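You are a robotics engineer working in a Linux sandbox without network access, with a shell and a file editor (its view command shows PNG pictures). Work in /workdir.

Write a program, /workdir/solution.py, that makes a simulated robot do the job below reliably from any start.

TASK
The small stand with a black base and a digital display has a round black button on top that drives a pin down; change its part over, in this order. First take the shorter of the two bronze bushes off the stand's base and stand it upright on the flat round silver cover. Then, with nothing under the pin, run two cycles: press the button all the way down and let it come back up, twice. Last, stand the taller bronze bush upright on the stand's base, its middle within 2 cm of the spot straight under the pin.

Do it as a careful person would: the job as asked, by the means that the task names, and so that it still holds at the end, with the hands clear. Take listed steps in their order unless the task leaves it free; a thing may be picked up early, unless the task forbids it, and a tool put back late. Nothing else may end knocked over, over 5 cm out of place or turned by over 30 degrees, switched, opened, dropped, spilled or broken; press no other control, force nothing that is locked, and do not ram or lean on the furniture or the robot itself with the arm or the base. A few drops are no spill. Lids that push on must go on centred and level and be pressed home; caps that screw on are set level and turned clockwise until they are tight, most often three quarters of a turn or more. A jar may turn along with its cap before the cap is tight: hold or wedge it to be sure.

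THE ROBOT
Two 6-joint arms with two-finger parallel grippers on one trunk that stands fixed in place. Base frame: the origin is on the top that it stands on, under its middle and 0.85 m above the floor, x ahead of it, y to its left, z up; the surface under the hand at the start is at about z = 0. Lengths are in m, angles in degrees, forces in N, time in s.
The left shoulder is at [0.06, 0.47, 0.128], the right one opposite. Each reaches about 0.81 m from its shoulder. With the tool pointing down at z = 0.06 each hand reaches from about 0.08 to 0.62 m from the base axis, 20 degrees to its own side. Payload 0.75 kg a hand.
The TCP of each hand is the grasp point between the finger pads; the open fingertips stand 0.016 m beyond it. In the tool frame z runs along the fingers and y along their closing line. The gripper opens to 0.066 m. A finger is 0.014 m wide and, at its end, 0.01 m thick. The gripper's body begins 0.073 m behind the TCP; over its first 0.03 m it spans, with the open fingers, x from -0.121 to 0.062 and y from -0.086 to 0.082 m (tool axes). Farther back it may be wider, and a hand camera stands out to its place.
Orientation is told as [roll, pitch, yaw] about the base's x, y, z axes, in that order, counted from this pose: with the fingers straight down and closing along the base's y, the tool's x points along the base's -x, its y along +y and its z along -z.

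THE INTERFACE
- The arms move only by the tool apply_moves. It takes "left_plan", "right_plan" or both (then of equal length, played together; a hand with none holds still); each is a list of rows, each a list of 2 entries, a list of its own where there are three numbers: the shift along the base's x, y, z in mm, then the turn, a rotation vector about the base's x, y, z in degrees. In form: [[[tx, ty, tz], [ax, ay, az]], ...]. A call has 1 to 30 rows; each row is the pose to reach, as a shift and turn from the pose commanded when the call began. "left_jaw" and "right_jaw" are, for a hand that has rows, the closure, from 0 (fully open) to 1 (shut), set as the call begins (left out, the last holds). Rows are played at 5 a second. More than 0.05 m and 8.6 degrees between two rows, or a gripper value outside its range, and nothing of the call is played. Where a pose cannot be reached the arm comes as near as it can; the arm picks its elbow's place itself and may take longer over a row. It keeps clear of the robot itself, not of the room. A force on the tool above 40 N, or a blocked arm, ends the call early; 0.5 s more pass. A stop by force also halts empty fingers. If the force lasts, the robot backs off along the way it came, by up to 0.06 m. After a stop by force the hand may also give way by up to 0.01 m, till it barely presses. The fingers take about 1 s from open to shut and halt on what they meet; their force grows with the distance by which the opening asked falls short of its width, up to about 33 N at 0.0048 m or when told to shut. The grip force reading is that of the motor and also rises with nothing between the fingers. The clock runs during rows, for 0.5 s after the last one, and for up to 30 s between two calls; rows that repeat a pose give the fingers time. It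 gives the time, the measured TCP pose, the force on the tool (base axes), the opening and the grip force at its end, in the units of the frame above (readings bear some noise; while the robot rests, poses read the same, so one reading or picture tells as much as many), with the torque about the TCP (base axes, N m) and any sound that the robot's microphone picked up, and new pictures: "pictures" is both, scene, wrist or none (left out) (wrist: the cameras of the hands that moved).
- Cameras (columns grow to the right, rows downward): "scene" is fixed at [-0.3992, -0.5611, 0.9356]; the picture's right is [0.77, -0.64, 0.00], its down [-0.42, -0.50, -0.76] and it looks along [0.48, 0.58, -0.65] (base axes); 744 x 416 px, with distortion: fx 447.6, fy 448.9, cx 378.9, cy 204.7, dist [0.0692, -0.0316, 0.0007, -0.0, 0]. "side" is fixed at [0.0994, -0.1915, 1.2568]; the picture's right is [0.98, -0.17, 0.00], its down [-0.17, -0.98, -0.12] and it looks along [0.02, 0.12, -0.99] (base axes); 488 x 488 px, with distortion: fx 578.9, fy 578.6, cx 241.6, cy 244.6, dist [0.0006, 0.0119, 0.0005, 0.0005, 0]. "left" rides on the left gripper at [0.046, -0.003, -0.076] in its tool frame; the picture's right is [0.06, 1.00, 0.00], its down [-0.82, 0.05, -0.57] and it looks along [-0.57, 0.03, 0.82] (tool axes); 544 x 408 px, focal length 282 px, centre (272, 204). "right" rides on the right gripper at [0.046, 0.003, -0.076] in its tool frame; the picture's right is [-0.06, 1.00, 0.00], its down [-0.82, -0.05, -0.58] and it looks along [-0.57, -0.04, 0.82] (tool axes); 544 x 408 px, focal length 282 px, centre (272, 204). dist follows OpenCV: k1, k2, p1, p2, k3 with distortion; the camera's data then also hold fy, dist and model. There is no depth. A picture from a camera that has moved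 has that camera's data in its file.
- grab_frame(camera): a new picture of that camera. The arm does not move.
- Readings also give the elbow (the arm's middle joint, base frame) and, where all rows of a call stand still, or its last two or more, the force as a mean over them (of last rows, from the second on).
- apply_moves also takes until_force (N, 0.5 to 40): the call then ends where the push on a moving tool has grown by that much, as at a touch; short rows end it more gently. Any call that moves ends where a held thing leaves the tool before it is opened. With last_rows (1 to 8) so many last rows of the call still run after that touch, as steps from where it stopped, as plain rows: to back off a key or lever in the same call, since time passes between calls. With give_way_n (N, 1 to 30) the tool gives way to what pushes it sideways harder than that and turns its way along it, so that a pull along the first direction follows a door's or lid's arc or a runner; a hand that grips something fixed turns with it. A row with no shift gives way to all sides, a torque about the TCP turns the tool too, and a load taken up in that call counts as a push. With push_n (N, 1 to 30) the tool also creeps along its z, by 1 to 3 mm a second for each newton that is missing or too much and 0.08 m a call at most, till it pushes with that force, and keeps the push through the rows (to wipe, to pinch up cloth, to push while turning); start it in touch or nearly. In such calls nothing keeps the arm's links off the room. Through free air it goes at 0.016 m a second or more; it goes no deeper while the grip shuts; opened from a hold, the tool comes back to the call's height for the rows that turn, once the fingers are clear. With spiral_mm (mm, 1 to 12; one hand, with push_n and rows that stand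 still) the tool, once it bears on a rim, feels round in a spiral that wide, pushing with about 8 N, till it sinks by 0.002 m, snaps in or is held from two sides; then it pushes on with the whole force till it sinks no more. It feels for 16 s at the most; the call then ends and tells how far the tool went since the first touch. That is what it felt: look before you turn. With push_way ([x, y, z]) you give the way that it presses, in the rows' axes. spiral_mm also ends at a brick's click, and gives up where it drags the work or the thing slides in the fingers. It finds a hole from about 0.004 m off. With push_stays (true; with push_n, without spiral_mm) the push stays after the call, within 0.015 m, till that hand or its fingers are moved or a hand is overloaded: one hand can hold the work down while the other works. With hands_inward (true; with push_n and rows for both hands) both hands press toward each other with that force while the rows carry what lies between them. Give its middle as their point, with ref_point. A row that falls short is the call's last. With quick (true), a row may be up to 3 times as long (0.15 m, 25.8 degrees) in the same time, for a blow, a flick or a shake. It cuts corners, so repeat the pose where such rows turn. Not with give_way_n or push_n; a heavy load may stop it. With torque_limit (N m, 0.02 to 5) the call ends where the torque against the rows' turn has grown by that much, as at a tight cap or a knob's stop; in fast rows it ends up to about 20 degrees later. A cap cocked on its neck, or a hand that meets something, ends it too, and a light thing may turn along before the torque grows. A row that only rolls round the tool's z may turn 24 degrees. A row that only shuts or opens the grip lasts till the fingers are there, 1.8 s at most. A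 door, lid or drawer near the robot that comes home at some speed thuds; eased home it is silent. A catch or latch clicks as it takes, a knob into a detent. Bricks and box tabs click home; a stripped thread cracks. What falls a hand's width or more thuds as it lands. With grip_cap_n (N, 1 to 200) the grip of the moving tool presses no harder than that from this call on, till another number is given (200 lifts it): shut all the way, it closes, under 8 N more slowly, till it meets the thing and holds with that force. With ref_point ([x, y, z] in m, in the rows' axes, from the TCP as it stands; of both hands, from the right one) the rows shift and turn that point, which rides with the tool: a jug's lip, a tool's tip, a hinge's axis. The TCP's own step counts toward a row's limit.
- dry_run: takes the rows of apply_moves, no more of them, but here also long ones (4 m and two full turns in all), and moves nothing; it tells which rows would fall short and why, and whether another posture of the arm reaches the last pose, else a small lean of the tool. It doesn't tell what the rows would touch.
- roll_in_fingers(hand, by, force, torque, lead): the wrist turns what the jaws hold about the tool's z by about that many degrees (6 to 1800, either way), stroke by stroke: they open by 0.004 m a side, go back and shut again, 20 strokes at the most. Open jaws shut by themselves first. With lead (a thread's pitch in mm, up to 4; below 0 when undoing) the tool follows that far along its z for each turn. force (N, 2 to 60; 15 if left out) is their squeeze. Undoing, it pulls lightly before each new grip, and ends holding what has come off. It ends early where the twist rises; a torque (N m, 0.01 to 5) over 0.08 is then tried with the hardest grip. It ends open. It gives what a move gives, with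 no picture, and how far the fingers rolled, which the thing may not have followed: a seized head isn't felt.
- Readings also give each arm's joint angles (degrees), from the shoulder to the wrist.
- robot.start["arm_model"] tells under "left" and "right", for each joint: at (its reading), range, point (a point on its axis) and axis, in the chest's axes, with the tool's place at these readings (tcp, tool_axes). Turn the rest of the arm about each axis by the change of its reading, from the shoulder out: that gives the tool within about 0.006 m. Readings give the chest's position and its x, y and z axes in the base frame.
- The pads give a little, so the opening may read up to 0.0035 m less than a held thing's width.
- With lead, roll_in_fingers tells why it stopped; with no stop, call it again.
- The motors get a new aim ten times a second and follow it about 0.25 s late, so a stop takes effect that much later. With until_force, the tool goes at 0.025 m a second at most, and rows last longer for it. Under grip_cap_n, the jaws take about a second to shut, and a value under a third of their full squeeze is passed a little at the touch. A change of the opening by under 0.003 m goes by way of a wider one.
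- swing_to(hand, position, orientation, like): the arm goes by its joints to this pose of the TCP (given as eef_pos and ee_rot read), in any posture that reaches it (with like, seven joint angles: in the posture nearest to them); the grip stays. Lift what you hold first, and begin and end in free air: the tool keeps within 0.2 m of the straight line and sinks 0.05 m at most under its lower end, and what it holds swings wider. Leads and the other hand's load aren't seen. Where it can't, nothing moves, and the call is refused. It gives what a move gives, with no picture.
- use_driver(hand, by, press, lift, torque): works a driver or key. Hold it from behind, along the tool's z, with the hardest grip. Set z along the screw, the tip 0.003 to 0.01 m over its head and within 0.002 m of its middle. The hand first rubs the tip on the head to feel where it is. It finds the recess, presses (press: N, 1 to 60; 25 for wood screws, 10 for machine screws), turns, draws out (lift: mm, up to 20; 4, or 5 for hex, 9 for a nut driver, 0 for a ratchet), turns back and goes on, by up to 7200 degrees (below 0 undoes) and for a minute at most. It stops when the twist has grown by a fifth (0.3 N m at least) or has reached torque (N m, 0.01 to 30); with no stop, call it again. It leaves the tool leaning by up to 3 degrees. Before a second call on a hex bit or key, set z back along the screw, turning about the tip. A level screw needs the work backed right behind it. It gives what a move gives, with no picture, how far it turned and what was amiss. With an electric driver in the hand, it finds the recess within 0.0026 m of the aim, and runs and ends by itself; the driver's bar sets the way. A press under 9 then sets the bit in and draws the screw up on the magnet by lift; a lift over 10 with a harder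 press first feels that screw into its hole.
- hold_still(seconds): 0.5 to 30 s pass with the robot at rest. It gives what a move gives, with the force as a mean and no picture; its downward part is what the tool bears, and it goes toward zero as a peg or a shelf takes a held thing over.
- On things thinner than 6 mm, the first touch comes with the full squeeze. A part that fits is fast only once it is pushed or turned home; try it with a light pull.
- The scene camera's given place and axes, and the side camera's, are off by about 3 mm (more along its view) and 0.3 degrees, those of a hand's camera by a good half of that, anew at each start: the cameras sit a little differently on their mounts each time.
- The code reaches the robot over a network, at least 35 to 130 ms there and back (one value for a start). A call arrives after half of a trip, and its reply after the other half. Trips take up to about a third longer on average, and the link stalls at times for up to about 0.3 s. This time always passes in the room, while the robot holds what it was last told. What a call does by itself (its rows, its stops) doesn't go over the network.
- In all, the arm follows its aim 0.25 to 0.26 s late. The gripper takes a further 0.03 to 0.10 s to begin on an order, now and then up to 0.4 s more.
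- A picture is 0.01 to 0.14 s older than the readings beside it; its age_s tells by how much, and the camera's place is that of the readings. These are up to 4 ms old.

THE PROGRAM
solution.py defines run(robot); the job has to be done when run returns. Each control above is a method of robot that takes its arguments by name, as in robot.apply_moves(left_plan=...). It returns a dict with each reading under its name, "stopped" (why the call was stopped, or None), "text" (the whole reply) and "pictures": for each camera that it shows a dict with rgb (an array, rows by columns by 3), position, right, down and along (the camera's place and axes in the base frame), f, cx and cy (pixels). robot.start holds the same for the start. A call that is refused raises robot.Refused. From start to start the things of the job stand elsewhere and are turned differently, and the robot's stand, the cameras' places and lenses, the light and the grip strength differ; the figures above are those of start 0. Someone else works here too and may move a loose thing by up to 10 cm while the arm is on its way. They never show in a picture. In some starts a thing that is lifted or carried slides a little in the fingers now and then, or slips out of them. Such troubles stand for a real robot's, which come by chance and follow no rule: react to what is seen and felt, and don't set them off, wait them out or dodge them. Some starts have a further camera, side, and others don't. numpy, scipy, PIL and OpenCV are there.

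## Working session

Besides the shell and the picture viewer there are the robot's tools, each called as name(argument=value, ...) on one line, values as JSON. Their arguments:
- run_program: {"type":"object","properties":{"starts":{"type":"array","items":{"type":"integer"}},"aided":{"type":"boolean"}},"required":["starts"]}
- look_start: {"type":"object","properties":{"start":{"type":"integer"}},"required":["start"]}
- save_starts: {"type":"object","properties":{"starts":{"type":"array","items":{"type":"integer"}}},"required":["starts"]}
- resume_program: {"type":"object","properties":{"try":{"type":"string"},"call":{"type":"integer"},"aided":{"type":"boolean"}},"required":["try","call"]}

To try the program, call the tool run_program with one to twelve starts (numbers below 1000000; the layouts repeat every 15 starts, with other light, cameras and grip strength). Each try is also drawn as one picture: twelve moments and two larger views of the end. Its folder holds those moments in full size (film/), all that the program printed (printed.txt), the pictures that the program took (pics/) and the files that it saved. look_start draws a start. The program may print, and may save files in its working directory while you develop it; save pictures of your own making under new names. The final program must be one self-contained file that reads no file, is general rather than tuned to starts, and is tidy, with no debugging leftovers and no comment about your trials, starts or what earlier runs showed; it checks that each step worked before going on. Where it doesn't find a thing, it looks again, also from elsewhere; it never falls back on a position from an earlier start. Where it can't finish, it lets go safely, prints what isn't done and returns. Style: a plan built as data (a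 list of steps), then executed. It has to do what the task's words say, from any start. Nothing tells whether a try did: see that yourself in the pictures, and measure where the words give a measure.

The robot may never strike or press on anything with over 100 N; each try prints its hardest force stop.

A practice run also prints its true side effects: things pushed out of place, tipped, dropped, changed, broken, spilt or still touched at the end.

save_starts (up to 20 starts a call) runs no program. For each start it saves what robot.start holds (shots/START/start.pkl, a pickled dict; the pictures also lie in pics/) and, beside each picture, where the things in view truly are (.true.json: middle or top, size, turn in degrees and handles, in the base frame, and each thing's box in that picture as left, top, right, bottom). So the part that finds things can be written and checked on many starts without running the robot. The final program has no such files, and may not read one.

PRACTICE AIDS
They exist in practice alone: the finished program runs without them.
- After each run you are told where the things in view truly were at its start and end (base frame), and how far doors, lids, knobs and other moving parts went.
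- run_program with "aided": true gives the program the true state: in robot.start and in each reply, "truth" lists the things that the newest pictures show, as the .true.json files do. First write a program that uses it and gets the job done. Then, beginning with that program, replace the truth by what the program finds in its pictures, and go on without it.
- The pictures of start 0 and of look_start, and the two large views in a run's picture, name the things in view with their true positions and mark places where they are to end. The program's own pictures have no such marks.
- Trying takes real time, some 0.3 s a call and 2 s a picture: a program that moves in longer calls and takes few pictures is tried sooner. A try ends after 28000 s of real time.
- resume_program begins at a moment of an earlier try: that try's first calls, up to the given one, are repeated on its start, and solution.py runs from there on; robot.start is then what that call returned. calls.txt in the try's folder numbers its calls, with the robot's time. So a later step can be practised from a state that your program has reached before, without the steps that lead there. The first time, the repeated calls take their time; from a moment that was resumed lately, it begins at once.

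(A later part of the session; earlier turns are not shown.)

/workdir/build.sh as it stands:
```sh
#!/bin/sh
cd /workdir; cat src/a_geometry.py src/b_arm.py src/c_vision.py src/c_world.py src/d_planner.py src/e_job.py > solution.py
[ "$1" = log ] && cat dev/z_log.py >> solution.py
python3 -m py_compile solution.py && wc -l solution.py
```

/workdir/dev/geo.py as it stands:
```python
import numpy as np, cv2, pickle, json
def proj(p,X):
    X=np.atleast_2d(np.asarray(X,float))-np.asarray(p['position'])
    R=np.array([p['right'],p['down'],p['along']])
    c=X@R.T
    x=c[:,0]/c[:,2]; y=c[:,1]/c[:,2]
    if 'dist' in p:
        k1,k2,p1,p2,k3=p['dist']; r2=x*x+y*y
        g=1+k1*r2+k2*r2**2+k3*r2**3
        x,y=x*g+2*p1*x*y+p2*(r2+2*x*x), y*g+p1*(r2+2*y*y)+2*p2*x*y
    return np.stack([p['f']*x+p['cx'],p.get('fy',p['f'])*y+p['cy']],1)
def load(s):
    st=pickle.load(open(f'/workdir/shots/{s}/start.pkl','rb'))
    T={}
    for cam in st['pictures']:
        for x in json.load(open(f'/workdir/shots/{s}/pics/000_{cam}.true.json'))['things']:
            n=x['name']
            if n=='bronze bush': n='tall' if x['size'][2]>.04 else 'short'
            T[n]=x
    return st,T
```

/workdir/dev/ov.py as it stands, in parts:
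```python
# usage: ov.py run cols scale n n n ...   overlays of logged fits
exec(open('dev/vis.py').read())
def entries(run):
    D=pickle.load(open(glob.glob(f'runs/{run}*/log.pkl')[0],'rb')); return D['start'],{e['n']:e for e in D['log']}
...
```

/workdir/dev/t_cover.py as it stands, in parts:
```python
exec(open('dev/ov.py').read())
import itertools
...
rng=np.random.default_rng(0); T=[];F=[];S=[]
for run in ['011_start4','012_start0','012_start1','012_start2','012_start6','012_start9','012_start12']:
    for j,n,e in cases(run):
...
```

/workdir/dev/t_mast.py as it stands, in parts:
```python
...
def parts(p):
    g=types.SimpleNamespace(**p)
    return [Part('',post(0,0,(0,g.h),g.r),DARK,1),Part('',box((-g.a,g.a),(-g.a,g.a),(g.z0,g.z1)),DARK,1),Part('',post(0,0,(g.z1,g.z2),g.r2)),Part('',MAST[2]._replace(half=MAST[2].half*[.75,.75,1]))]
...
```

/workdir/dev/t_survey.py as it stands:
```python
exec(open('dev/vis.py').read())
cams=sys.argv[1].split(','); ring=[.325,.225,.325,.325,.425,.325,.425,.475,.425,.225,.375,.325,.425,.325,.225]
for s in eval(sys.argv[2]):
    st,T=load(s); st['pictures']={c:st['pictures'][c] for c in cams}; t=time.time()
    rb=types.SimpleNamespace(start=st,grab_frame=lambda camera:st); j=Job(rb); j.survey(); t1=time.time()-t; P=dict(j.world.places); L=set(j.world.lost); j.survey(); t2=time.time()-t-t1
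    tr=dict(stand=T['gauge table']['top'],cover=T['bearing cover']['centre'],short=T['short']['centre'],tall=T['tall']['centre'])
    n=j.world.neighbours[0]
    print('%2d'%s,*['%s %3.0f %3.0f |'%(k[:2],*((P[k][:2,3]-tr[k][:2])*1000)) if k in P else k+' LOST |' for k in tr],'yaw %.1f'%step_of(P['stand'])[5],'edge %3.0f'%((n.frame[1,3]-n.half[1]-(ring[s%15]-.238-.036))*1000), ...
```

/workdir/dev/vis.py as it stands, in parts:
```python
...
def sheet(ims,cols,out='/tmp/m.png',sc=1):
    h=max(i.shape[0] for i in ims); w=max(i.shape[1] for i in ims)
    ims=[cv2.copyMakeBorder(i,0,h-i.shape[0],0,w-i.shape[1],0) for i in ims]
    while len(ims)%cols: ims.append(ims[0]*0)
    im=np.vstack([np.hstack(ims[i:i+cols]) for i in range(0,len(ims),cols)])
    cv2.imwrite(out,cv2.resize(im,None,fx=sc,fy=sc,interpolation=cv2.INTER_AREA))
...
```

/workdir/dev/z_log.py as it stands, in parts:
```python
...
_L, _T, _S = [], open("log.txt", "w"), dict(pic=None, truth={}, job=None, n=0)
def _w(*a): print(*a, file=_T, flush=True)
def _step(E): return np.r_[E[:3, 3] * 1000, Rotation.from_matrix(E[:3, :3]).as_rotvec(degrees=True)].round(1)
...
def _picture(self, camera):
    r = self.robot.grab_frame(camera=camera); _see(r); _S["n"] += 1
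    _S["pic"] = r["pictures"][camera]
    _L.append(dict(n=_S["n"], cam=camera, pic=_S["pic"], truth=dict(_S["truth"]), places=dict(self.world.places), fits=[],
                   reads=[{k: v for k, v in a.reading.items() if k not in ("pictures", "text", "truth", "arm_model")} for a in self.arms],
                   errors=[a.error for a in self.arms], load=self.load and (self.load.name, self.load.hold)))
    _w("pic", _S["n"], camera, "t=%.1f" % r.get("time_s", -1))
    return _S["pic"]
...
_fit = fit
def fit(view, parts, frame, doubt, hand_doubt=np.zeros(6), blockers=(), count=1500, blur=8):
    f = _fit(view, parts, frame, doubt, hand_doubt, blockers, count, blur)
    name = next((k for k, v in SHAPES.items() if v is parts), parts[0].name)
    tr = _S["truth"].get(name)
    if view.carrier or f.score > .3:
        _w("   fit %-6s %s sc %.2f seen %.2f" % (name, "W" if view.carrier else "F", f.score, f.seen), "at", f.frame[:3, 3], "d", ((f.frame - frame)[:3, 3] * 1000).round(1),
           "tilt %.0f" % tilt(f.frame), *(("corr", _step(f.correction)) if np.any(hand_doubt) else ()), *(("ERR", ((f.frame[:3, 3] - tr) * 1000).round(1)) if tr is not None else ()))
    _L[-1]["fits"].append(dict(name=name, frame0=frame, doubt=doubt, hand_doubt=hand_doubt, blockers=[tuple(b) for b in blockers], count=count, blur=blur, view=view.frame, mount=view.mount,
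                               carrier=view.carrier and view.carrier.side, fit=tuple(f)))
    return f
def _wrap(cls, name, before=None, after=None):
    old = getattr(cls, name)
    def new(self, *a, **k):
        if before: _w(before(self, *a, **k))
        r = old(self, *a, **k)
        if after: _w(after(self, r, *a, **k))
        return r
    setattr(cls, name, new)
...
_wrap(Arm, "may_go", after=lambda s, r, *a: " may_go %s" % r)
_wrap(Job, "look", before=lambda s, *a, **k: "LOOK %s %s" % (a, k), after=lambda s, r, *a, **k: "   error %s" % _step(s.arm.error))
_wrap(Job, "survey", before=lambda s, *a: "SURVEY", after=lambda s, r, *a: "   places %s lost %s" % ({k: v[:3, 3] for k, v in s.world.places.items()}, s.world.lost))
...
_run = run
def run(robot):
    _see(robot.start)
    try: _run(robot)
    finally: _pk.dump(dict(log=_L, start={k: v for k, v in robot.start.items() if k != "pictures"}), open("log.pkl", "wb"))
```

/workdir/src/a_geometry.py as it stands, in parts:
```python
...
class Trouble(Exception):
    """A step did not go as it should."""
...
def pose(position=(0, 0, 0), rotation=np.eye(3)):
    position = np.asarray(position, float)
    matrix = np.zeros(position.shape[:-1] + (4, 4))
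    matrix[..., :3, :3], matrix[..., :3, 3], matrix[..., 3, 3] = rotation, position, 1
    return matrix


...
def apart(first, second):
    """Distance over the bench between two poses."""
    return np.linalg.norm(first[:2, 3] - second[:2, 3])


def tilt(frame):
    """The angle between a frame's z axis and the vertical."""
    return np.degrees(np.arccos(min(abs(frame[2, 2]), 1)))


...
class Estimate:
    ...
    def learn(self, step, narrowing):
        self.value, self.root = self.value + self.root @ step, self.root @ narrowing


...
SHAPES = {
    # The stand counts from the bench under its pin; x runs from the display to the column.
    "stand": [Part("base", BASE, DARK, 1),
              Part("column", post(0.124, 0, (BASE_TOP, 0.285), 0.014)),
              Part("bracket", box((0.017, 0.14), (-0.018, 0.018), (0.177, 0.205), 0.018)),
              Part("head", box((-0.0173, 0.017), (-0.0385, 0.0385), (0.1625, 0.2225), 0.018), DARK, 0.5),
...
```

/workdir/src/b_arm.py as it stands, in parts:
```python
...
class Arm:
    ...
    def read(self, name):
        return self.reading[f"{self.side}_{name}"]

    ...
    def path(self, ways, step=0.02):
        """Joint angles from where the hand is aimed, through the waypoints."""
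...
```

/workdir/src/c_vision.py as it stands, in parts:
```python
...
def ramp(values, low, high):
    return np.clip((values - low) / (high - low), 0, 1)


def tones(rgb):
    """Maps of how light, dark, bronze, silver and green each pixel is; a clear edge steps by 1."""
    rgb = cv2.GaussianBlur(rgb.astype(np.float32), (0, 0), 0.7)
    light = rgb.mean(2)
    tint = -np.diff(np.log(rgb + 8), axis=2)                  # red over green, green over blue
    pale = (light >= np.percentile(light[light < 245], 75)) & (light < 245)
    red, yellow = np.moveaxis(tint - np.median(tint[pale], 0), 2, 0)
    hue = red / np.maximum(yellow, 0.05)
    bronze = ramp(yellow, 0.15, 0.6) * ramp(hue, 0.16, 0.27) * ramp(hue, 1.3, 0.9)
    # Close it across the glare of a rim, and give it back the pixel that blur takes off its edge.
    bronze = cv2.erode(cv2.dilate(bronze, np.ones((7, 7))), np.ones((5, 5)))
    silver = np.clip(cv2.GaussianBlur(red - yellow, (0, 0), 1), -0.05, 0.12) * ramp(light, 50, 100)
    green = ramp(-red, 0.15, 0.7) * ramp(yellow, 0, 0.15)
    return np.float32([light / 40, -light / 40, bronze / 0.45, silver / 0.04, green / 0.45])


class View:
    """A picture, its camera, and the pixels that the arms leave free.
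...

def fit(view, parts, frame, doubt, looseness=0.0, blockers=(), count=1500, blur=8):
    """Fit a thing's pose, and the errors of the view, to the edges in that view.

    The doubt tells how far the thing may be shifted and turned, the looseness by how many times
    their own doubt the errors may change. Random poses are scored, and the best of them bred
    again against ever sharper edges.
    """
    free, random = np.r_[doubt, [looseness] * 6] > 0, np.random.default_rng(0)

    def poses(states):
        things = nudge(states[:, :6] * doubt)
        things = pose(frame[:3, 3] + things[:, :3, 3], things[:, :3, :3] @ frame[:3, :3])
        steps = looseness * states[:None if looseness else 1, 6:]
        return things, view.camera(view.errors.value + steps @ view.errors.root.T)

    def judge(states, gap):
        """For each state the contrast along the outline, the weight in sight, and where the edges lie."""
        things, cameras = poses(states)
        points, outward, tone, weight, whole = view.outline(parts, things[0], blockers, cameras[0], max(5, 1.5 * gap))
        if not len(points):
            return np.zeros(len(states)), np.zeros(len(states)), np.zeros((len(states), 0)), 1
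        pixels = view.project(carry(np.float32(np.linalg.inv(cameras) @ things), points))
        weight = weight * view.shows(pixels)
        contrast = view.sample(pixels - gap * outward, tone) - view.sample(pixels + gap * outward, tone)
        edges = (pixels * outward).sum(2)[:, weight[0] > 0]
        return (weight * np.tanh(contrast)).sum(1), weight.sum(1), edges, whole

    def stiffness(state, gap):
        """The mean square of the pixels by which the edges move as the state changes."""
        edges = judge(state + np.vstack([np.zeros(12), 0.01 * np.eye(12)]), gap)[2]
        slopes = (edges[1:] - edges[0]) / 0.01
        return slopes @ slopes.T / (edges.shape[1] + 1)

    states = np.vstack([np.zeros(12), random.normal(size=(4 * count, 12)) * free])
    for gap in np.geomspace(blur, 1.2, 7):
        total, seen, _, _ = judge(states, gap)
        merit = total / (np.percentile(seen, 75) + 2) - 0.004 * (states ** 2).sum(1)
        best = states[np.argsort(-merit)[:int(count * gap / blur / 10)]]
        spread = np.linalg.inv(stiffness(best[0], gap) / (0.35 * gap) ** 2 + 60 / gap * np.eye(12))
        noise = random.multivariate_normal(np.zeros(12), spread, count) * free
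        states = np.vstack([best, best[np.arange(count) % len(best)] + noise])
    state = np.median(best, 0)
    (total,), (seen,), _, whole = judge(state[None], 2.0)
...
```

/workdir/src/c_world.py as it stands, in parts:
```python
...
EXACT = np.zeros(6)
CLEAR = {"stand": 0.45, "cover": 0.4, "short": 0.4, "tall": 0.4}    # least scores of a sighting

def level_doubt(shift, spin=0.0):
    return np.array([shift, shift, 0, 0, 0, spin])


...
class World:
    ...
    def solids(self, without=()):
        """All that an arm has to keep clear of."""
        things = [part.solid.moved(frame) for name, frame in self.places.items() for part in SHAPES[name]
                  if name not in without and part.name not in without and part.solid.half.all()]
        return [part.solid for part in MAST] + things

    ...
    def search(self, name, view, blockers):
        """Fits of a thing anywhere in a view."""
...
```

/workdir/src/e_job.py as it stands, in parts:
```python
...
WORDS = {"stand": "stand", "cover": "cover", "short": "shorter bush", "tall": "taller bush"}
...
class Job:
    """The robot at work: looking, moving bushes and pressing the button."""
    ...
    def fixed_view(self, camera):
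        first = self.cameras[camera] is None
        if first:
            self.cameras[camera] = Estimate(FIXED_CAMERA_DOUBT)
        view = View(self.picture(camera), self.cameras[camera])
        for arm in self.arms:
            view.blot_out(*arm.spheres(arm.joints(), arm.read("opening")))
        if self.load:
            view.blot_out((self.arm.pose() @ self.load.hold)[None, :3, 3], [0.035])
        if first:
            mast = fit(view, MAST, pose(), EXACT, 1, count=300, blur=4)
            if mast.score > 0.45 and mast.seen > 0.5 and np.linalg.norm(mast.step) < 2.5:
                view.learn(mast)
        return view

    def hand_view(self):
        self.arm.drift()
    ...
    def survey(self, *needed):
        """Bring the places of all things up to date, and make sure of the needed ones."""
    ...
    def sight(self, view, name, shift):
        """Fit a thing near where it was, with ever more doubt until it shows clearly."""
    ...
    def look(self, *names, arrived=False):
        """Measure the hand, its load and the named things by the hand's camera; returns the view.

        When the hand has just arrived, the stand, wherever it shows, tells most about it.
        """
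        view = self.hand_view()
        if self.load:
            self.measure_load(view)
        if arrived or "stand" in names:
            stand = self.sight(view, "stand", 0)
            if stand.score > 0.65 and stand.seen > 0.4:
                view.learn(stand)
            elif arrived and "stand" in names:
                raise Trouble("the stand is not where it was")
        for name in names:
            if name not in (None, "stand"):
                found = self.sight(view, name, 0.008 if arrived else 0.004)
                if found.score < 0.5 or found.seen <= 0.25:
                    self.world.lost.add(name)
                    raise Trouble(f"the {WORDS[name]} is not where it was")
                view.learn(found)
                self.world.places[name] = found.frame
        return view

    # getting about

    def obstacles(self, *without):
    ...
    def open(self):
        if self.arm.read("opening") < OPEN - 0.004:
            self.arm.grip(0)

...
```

View /workdir/start0/pics/000_scene.png

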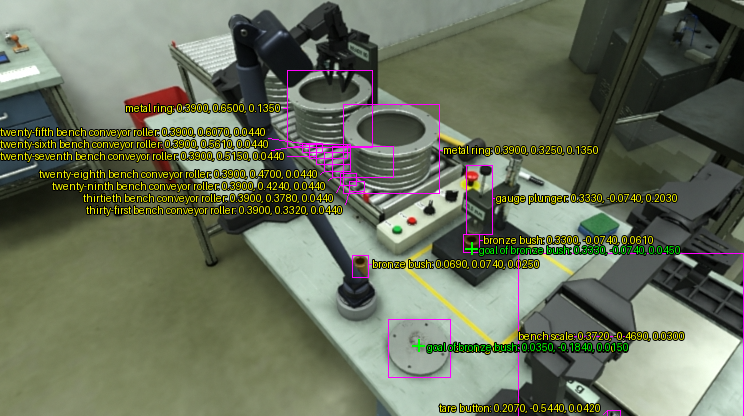

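```bash
cd /workdir; python3 - <<'E'
s=open('dev/z_log.py').read()
s=s.replace("errors=[a.error for a in self.arms]","offsets=[a.offsets.value for a in self.arms]")
a=s.index("def fit(view"); b=s.index("def _wrap(")
s=s[:a]+'''def fit(view, parts, frame, doubt, looseness=0.0, blockers=(), count=1500, blur=8):
    f = _fit(view, parts, frame, doubt, looseness, blockers, count, blur)
    name = next((k for k, v in SHAPES.items() if v is parts), parts[0].name)
    tr = _S["truth"].get(name)
    if view.carrier or f.score > .3:
        _w("   fit %-6s %s sc %.2f seen %.2f" % (name, "W" if view.carrier else "F", f.score, f.seen), "at", f.frame[:3, 3], "d", ((f.frame - frame)[:3, 3] * 1000).round(1),
           "tilt %.0f" % tilt(f.frame), *(("step %.1f" % np.linalg.norm(f.step),) if looseness else ()), *(("ERR", ((f.frame[:3, 3] - tr) * 1000).round(1)) if tr is not None else ()))
    e = next((e for e in _L[::-1] if e["n"] == view._n), _L[-1])
    e["fits"].append(dict(name=name, frame0=frame, doubt=doubt, looseness=looseness, blockers=[tuple(b) for b in blockers], count=count, blur=blur, view=view.frame,
                               value=view.errors.value, root=view.errors.root, carrier=view.carrier and view.carrier.side, fit=tuple(f)))
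    return f
_vinit = View.__init__
def _vi(self, *a, **k):
    _vinit(self, *a, **k); self._n = _S["n"]
View.__init__ = _vi
class _Robot:
    def __init__(self, r): self._r = r
    def __getattr__(self, n): return getattr(self._r, n)
    def dry_run(self, **k):
        try: r = self._r.dry_run(**k)
        except self._r.Refused as e:
            _w(" dry REFUSED", str(e)[:300]); raise
        if "short" in r["text"]: _w(" dry", r["text"][:400].replace("\\n", " "))
        return r
    def swing_to(self, **k):
        try: return self._r.swing_to(**k)
        except self._r.Refused as e:
            _w(" swing REFUSED", str(e)[:300]); raise
    def apply_moves(self, **k):
        r = self._r.apply_moves(**k)
        if r["stopped"]: _w(" STOPPED", r["stopped"], r["text"][:300].replace("\\n", " "))
        return r
'''+s[b:]
s=s.replace('''"   error %s" % _step(s.arm.error)''','''"   offsets %s" % s.arm.offsets.value.round(1)''')
s=s.replace("try: _run(robot)","try: _run(_Robot(robot))")
open('dev/z_log.py','w').write(s)
E
export OMP_NUM_THREADS=1
(python3 dev/t_survey.py scene "range(15)" > /tmp/s1.txt 2>&1 &  python3 dev/t_survey.py scene,side "range(15)" > /tmp/s2.txt 2>&1; wait); cat /tmp/s1.txt; echo; cat /tmp/s2.txt
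```

```text
 0 st   0  -3 | co  -1  -2 | sh   0  -2 | ta   1   1 | yaw 0.1 edge  -1   3.8 0.8
 1 st  -3  -0 | co  -2  -0 | sh  -3  -0 | ta   0  -0 | yaw 0.0 edge  -0   4.0 0.8
 2 st  -8  -2 | co  -7   0 | sh  -7  -2 | ta  -5  -1 | yaw 0.7 edge  -2   3.5 0.9
 3 st  -2  -2 | co  -4  -3 | sh  -1  -2 | ta   1  -0 | yaw -0.5 edge  -2   3.2 0.8
 4 st   0  -2 | co  -2  -2 | sh  -0  -2 | ta  -1  -1 | yaw -0.5 edge  -1   3.9 0.8
 5 st -12  -4 | co  -6   1 | sh -11  -2 | ta  -6  -2 | yaw 0.3 edge  -3   3.3 0.8
 6 st  -3   6 | co  -2   2 | sh  -3   5 | ta  -3   5 | yaw -0.0 edge   6   3.9 0.8
 7 st  -1  -1 | co  -1   1 | sh   0   1 | ta  -1   0 | yaw 0.9 edge   0   3.3 0.8
 8 st   2   1 | co  -0  -2 | sh   2   0 | ta  -0   1 | yaw -0.3 edge   2   3.5 0.8
 9 st  -2  -1 | co  -2  -1 | sh  -2  -2 | ta  -2  -2 | yaw -0.6 edge  -2   3.7 0.8
10 st  -3  -0 | co  -2  -1 | sh  -3  -0 | ta  -2  -1 | yaw 0.1 edge  -1   3.9 0.8
11 st  -4  -3 | co  -3  -1 | sh  -5  -3 | ta  -2  -4 | yaw 2.4 edge  -2   3.4 0.7
12 st  -6   1 | co  -4  -0 | sh  -6   1 | ta  -1  -1 | yaw 0.6 edge -195   3.9 1.2
13 st  -1  -2 | co  -5  -3 | sh  -2  -3 | ta  -3  -2 | yaw 0.3 edge  -1   3.9 0.8
14 st  -2  -1 | co  -3  -1 | sh  -2  -1 | ta  -1  -2 | yaw -0.1 edge  -1   3.3 0.9

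 0 st  -0  -2 | co  -1  -1 | sh  -2  -2 | ta   1  -1 | yaw 0.1 edge  -2   8.1 1.6
 1 st  -1   0 | co  -0   1 | sh  -1   1 | ta   1   2 | yaw 0.0 edge  -0   7.5 1.7
 2 st  -4  -1 | co  -4   0 | sh  -5  -1 | ta  -2   0 | yaw 0.7 edge  -2   7.5 1.5
 3 st  -1  -1 | co  -3  -2 | sh  -2  -2 | ta  -1  -0 | yaw -0.5 edge  -2   7.4 1.7
 4 st  -0  -2 | co  -2  -2 | sh  -2  -2 | ta  -0  -2 | yaw -0.5 edge  -3   7.2 1.6
 5 st  -6  -2 | co  -3   1 | sh  -6  -0 | ta  -2  -0 | yaw 0.3 edge  -3   7.2 1.7
 6 st  -3   6 | co  -0   1 | sh  -2   1 | ta  -0   0 | yaw -0.0 edge   6   8.1 1.6
 7 st  -0  -1 | co  -0   0 | sh   0   1 | ta  -0  -1 | yaw 0.9 edge  -1   6.3 1.5
 8 st   1   1 | co   0  -0 | sh   2   1 | ta   1   2 | yaw -0.3 edge   1   7.0 1.7
 9 st  -1  -1 | co  -1  -1 | sh  -2  -1 | ta  -1   0 | yaw -0.6 edge  -2   8.3 1.6
10 st  -2  -0 | co  -1  -0 | sh  -3   0 | ta  -2  -0 | yaw 0.1 edge  -1   6.5 1.5
11 st  -3  -1 | co  -2  -0 | sh  -4  -1 | ta  -1  -1 | yaw 2.4 edge  -2   6.3 1.6
12 st  -2   1 | co  -0  -0 | sh  -2   1 | ta   1  -1 | yaw 0.6 edge  -0   6.8 1.4
13 st  -2   4 | co  -4   2 | sh  -3   2 | ta  -3  -2 | yaw 0.2 edge   2   7.1 1.3
14 st  -1   1 | co  -1   0 | sh  -1   1 | ta   1  -1 | yaw -0.1 edge  -1   6.8 1.6
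```

```bash
cd /workdir; export OMP_NUM_THREADS=1; python3 - <<'E'
import sys; sys.path.insert(0,'dev')
from geo import load
for s in range(15):
    st,T=load(s); print(s,{k:v for k,v in T['gauge table'].items() if k not in('box','name')}, T['bearing cover']['centre'],T['short']['centre'],T['tall']['centre'], list(st['pictures']))
print([s for s in range(40) if 'side' not in load(s)[0]['pictures']])
E
python3 dev/t_sim.py "range(15)"
```

```text
0 {'top': [0.333, -0.074, 0.045], 'size': [0.06, 0.06], 'yaw': 180.0} [0.035, -0.184, 0.006] [0.33, -0.074, 0.061] [0.069, 0.074, 0.025] ['scene', 'right', 'left', 'side']
1 {'top': [0.333, -0.284, 0.045], 'size': [0.06, 0.06], 'yaw': 180.0} [0.152, -0.283, 0.006] [0.33, -0.284, 0.061] [0.135, -0.099, 0.025] ['scene', 'right', 'left', 'side']
2 {'top': [0.371, -0.14, 0.045], 'size': [0.06, 0.06], 'yaw': 180.0} [0.093, -0.244, 0.006] [0.368, -0.14, 0.061] [0.173, -0.089, 0.025] ['scene', 'right', 'left', 'side']
3 {'top': [0.333, -0.065, 0.045], 'size': [0.06, 0.06], 'yaw': 180.0} [0.117, -0.171, 0.006] [0.33, -0.065, 0.061] [0.061, 0.137, 0.025] ['scene', 'right', 'left', 'side']
4 {'top': [0.333, -0.115, 0.045], 'size': [0.06, 0.06], 'yaw': 180.0} [0.162, -0.206, 0.006] [0.33, -0.115, 0.061] [0.091, -0.074, 0.025] ['scene', 'right', 'left', 'side']
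5 {'top': [0.333, -0.088, 0.045], 'size': [0.06, 0.06], 'yaw': 180.0} [0.048, -0.237, 0.006] [0.33, -0.088, 0.061] [0.151, -0.005, 0.025] ['scene', 'right', 'left', 'side']
6 {'top': [0.333, 0.073, 0.045], 'size': [0.06, 0.06], 'yaw': 180.0} [0.151, 0.032, 0.006] [0.33, 0.073, 0.061] [0.054, 0.165, 0.025] ['scene', 'right', 'left', 'side']
7 {'top': [0.333, -0.05, 0.045], 'size': [0.06, 0.06], 'yaw': 180.0} [0.093, -0.175, 0.006] [0.33, -0.05, 0.061] [0.117, 0.087, 0.025] ['scene', 'right', 'left', 'side']
8 {'top': [0.333, -0.13, 0.045], 'size': [0.06, 0.06], 'yaw': 180.0} [0.044, -0.251, 0.006] [0.33, -0.13, 0.061] [0.071, -0.055, 0.025] ['scene', 'right', 'left', 'side']
9 {'top': [0.333, -0.17, 0.045], 'size': [0.06, 0.06], 'yaw': 180.0} [0.088, -0.186, 0.006] [0.33, -0.17, 0.061] [0.127, -0.069, 0.025] ['scene', 'right', 'left', 'side']
10 {'top': [0.333, -0.176, 0.045], 'size': [0.06, 0.06], 'yaw': 180.0} [0.067, -0.271, 0.006] [0.33, -0.176, 0.061] [0.052, -0.101, 0.025] ['scene', 'right', 'left', 'side']
11 {'top': [0.333, -0.073, 0.045], 'size': [0.06, 0.06], 'yaw': 180.0} [0.066, -0.289, 0.006] [0.33, -0.073, 0.061] [0.156, -0.005, 0.025] ['scene', 'right', 'left', 'side']
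12 {'top': [0.333, -0.125, 0.045], 'size': [0.06, 0.06], 'yaw': 180.0} [0.065, -0.165, 0.006] [0.33, -0.125, 0.061] [0.098, 0.049, 0.025] ['scene', 'right', 'left', 'side']
13 {'top': [0.333, -0.029, 0.045], 'size': [0.06, 0.06], 'yaw': 180.0} [0.108, -0.133, 0.006] [0.33, -0.029, 0.061] [0.138, 0.192, 0.025] ['scene', 'right', 'left', 'side']
14 {'top': [0.333, -0.185, 0.045], 'size': [0.06, 0.06], 'yaw': 180.0} [0.109, -0.218, 0.006] [0.33, -0.185, 0.061] [0.161, -0.061, 0.025] ['scene', 'right', 'left', 'side']
[]
0 True 6.7s swing r+1 | swing r-1 | PICK short r lean63 h0 r0.86 | PUT cover [ 0.04 -0.18] h20 r0.86 | PRESS r h10 | PRESS r h10 | swing r+1 | swing l+1 | swing l-1 | PICK tall l lean63 h-80 r0.55 | PUT stand  h-10 r0.72 | swing l+1
1 True 2.0s swing r+1 | swing r-1 | PICK short r lean63 h0 r0.86 | PUT cover [ 0.15 -0.28] h0 r0.86 | PRESS r h0 | PRESS r h0 | PICK tall r lean63 h30 r1.00 | PUT stand  h0 r0.72 | swing r+1
2 True 1.4s swing r+1 | swing r-1 | PICK short r lean63 h0 r0.86 | PUT cover [ 0.09 -0.24] h10 r0.86 | PRESS r h0 | PRESS r h0 | PICK tall r lean63 h30 r0.91 | PUT stand  h0 r0.72 | swing r+1
3 True 8.2s swing r+1 | swing r-1 | PICK short r lean63 h0 r0.86 | PUT cover [ 0.12 -0.17] h0 r0.86 | PRESS r h10 | PRESS r h10 | swing r+1 | swing l+1 | swing l-1 | PICK tall l lean63 h-20 r1.00 | PUT stand  h-10 r0.72 | swing l+1
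4 True 1.5s swing r+1 | swing r-1 | PICK short r lean63 h0 r0.86 | PUT cover [ 0.16 -0.21] h0 r0.86 | PRESS r h0 | PRESS r h0 | PICK tall r lean63 h60 r1.00 | PUT stand  h0 r0.72 | swing r+1
5 True 1.6s swing r+1 | swing r-1 | PICK short r lean63 h0 r0.86 | PUT cover [ 0.05 -0.24] h20 r0.86 | PRESS r h0 | PRESS r h0 | PICK tall r lean63 h100 r1.00 | PUT stand  h0 r0.72 | swing r+1
6 True 8.6s swing r+1 | swing r-1 | PICK short r lean63 h20 r0.84 | PUT cover [0.13 0.03] h150 r0.51 | swing r+1 | swing l+1 | swing l-1 | PRESS l h-10 | PRESS l h-10 | PICK tall l lean63 h-20 r1.00 | PUT stand  h10 r0.72 | swing l+1
7 True 2.3s swing r+1 | swing r-1 | PICK short r lean63 h0 r0.86 | PUT cover [ 0.09 -0.18] h10 r0.86 | PRESS r h10 | PRESS r h10 | PICK tall r lean63 h110 r1.00 | PUT stand  h0 r0.72 | swing r+1
8 True 1.5s swing r+1 | swing r-1 | PICK short r lean63 h0 r0.86 | PUT cover [ 0.04 -0.25] h20 r0.86 | PRESS r h0 | PRESS r h0 | PICK tall r lean63 h130 r0.94 | PUT stand  h0 r0.72 | swing r+1
9 True 12.1s swing r+1 | swing r-1 | PICK short r lean63 h0 r0.86 | PUT cover [ 0.09 -0.19] h10 r0.86 | PRESS r h0 | PRESS r h0 | PICK tall r lean45 h40 r0.98 | PUT None [ 0.16 -0.28] h0 r1.00 | PICK tall r lean63 h10 r0.89 | PUT stand  h0 r0.72 | swing r+1
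10 True 1.6s swing r+1 | swing r-1 | PICK short r lean63 h0 r0.86 | PUT cover [ 0.07 -0.27] h10 r0.86 | PRESS r h0 | PRESS r h0 | PICK tall r lean63 h50 r0.99 | PUT stand  h0 r0.72 | swing r+1
11 True 6.3s swing r+1 | swing r-1 | PICK short r lean63 h0 r0.86 | PUT cover [ 0.07 -0.29] h10 r0.74 | PRESS r h10 | PRESS r h10 | PICK tall r lean63 h100 r1.00 | PUT stand  h0 r0.72 | swing r+1
12 True 7.8s swing r+1 | swing r-1 | PICK short r lean63 h0 r0.86 | PUT cover [ 0.06 -0.16] h10 r0.86 | PRESS r h0 | PRESS r h0 | swing r+1 | swing l+1 | swing l-1 | PICK tall l lean63 h-70 r0.67 | PUT stand  h-20 r0.72 | swing l+1
13 True 7.1s swing r+1 | swing r-1 | PICK short r lean63 h20 r0.84 | PUT cover [ 0.11 -0.13] h10 r0.86 | PRESS r h10 | PRESS r h10 | swing r+1 | swing l+1 | swing l-1 | PICK tall l lean63 h0 r1.00 | PUT stand  h10 r0.72 | swing l+1
14 True 12.8s swing r+1 | swing r-1 | PICK short r lean63 h0 r0.86 | PUT cover [ 0.11 -0.22] h0 r0.86 | PRESS r h0 | PRESS r h0 | PICK tall r lean63 h50 r0.36 | PUT stand  h0 r0.72 | swing r+1
```

```bash
cd /workdir; export OMP_NUM_THREADS=1; cat > dev/t_cov2.py <<'E'
exec(open('dev/ov.py').read())
ims=[]
for run in ['011_start4','012_start0','012_start1','012_start6','012_start9','012_start12']:
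    st,L=entries(run); k=0
    for n,e in L.items():
        if e['cam'] in('left','right') and 'cover' in [f['name'] for f in e['fits']] and k<3:
            im=np.ascontiguousarray(e['pic']['rgb'][::-1,::-1,::-1]); cv2.putText(im,f'{run} {n}',(4,16),0,.55,(0,255,255),2); ims.append(im); k+=1
sheet(ims,6,sc=.55)
E
python3 dev/t_cov2.py
```

```text
(no output)
```

View /tmp/m.png

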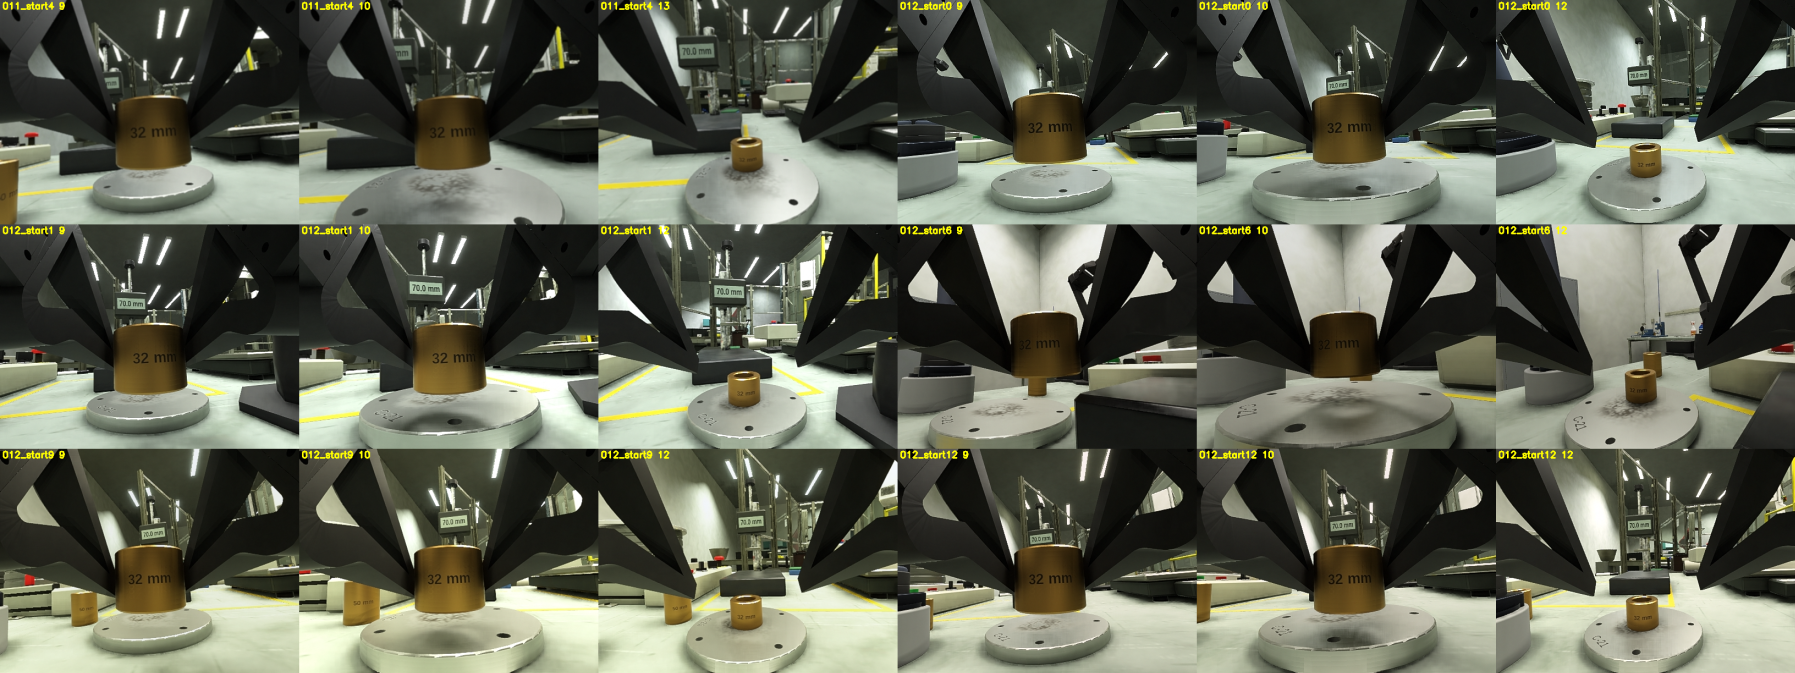

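```bash
cd /workdir; export OMP_NUM_THREADS=1; python3 - <<'E'
s=open('src/c_vision.py').read()
s=s.replace("silver = np.clip(cv2.GaussianBlur(red - yellow, (0, 0), 1), -0.05, 0.12) * ramp(light, 50, 100)","silver = np.clip(cv2.GaussianBlur(red - yellow, (0, 0), 1), -0.1, 0.12) * ramp(light, 40, 80)")
s=s.replace("silver / 0.04","silver / 0.022")
open('src/c_vision.py','w').write(s)
E
cat > dev/t_covfix.py <<'E'
exec(open('dev/vis.py').read())
cam=sys.argv[1]; out=[]; F=[]
rng=np.random.default_rng(0)
for s in eval(sys.argv[2]):
    st,T=load(s); st['pictures']={cam:st['pictures'][cam]}
    rb=types.SimpleNamespace(start=st,grab_frame=lambda camera:st); j=Job(rb); v=j.fixed_view(cam); W=j.world
    W.places['stand']=pose([*T['gauge table']['top'][:2],0]); W.lost={'cover','short','tall'}; B=W.solids(['cover'])
    r=W.search('cover',v,B)[0]; C=np.array(T['bearing cover']['centre'])*[1,1,0]
    e=np.linalg.norm(r.frame[:2,3]-C[:2])*1000; out.append('%d:%.2f/%.1f(%.0f)'%(s,r.score,r.seen,e))
    for i in range(6):
        a=rng.uniform(0,6.28); D=pose(C+rng.uniform(.03,.1)*np.r_[np.cos(a),np.sin(a),0])
        f=fit(v,SHAPES['cover'],D,level_doubt(.005),0,B,150,3); F.append(f.score*(f.seen>=.3)*(apart(f.frame,pose(C))>.02))
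print(cam,' '.join(out).replace('0.','.'),'\n false',np.sort(F)[-10:].round(2))
E
(python3 dev/t_covfix.py scene "range(40)" > /tmp/s1.txt 2>&1; python3 dev/t_covfix.py side "range(40)" >> /tmp/s1.txt 2>&1 )&  python3 dev/t_cover.py g1 > /tmp/s2.txt 2>&1; wait; cat /tmp/s1.txt /tmp/s2.txt
```

```text
scene 0:.94/1.0(2) 1:.95/1.0(2) 2:.94/1.0(7) 3:.94/1.0(4) 4:.95/1.0(2) 5:.93/1.0(8) 6:.95/1.0(2) 7:.91/1.0(2) 8:.95/1.0(2) 9:.93/1.0(2) 10:.94/1.0(2) 11:.94/1.0(4) 12:.94/1.0(4) 13:.94/1.0(5) 14:.95/1.0(2) 15:.93/1.0(4) 16:.93/1.0(5) 17:.94/1.0(3) 18:.93/.7(6) 19:.94/1.0(5) 20:.94/1.0(5) 21:.95/1.0(1) 22:.94/1.0(3) 23:.92/1.0(6) 24:.94/1.0(2) 25:.95/1.0(5) 26:.95/1.0(4) 27:.94/1.0(3) 28:.93/1.0(4) 29:.94/1.0(4) 30:.94/1.0(3) 31:.95/1.0(2) 32:.95/1.0(4) 33:.95/1.0(2) 34:.93/1.0(4) 35:.90/1.0(6) 36:.95/1.0(3) 37:.93/1.0(1) 38:.95/1.0(2) 39:.95/1.0(1) 
 false [0.33 0.33 0.33 0.34 0.35 0.35 0.36 0.39 0.4  0.4 ]
side 0:.95/1.0(1) 1:.96/1.0(2) 2:.95/1.0(0) 3:.95/1.0(2) 4:.95/1.0(2) 5:.94/.8(1) 6:.96/1.0(1) 7:.96/1.0(1) 8:.96/1.0(1) 9:.96/1.0(1) 10:.96/1.0(0) 11:.96/1.0(2) 12:.94/.9(3) 13:.95/1.0(8) 14:.96/1.0(2) 15:.95/1.0(1) 16:.95/1.0(2) 17:.96/1.0(1) 18:.95/1.0(1) 19:.96/1.0(2) 20:.96/1.0(0) 21:.96/1.0(2) 22:.95/1.0(1) 23:.95/1.0(1) 24:.95/1.0(1) 25:.95/1.0(1) 26:.96/1.0(1) 27:.95/1.0(2) 28:.89/.5(7) 29:.96/1.0(1) 30:.96/1.0(1) 31:.96/1.0(1) 32:.96/1.0(0) 33:.95/1.0(1) 34:.96/1.0(1) 35:.95/1.0(5) 36:.96/1.0(2) 37:.95/1.0(2) 38:.95/1.0(1) 39:.96/1.0(1) 
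 false [0.34 0.34 0.35 0.36 0.36 0.37 0.39 0.39 0.4  0.52]
g1 true .78 .60 .94 .89 .77 .88 .67 .76 .92 .80 .54 .79 .60 .79 .88 .72 .94 .72 .61 .72 .92 .84 .92 
  false [0.53 0.54 0.56 0.56 0.57 0.59 0.61 0.75] 
  search ok ok ok ok ok ok ok ok ok ok ok .47 ok ok .55 .55 .44 .42 .30 .42 ok ok .00 .00 ok ok .39 ok ok ok ok .00
```

```bash
cd /workdir; export OMP_NUM_THREADS=1; python3 - <<'E'
s=open('src/c_world.py').read()
s=s.replace('"cover": 0.4,','"cover": 0.55,')
open('src/c_world.py','w').write(s)
s=open('src/e_job.py').read()
old=s[s.index("                found = self.sight(view, name, 0.008 if arrived"):s.index("        return view\n\n    # getting about")]
new='''                found = self.sight(view, name, 0.008 if arrived else 0.004)
                if found.score > (0.7 if name == "cover" else 0.5) and found.seen > 0.25:
                    view.learn(found)
                    self.world.places[name] = found.frame
                elif name == "cover":        # it shows better from above
                    self.survey(name)
                else:
                    self.world.lost.add(name)
                    raise Trouble(f"the {WORDS[name]} is not where it was")
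'''
s=s.replace(old,new)
open('src/e_job.py','w').write(s)
E
./build.sh log
```

```text
1443 solution.py
```

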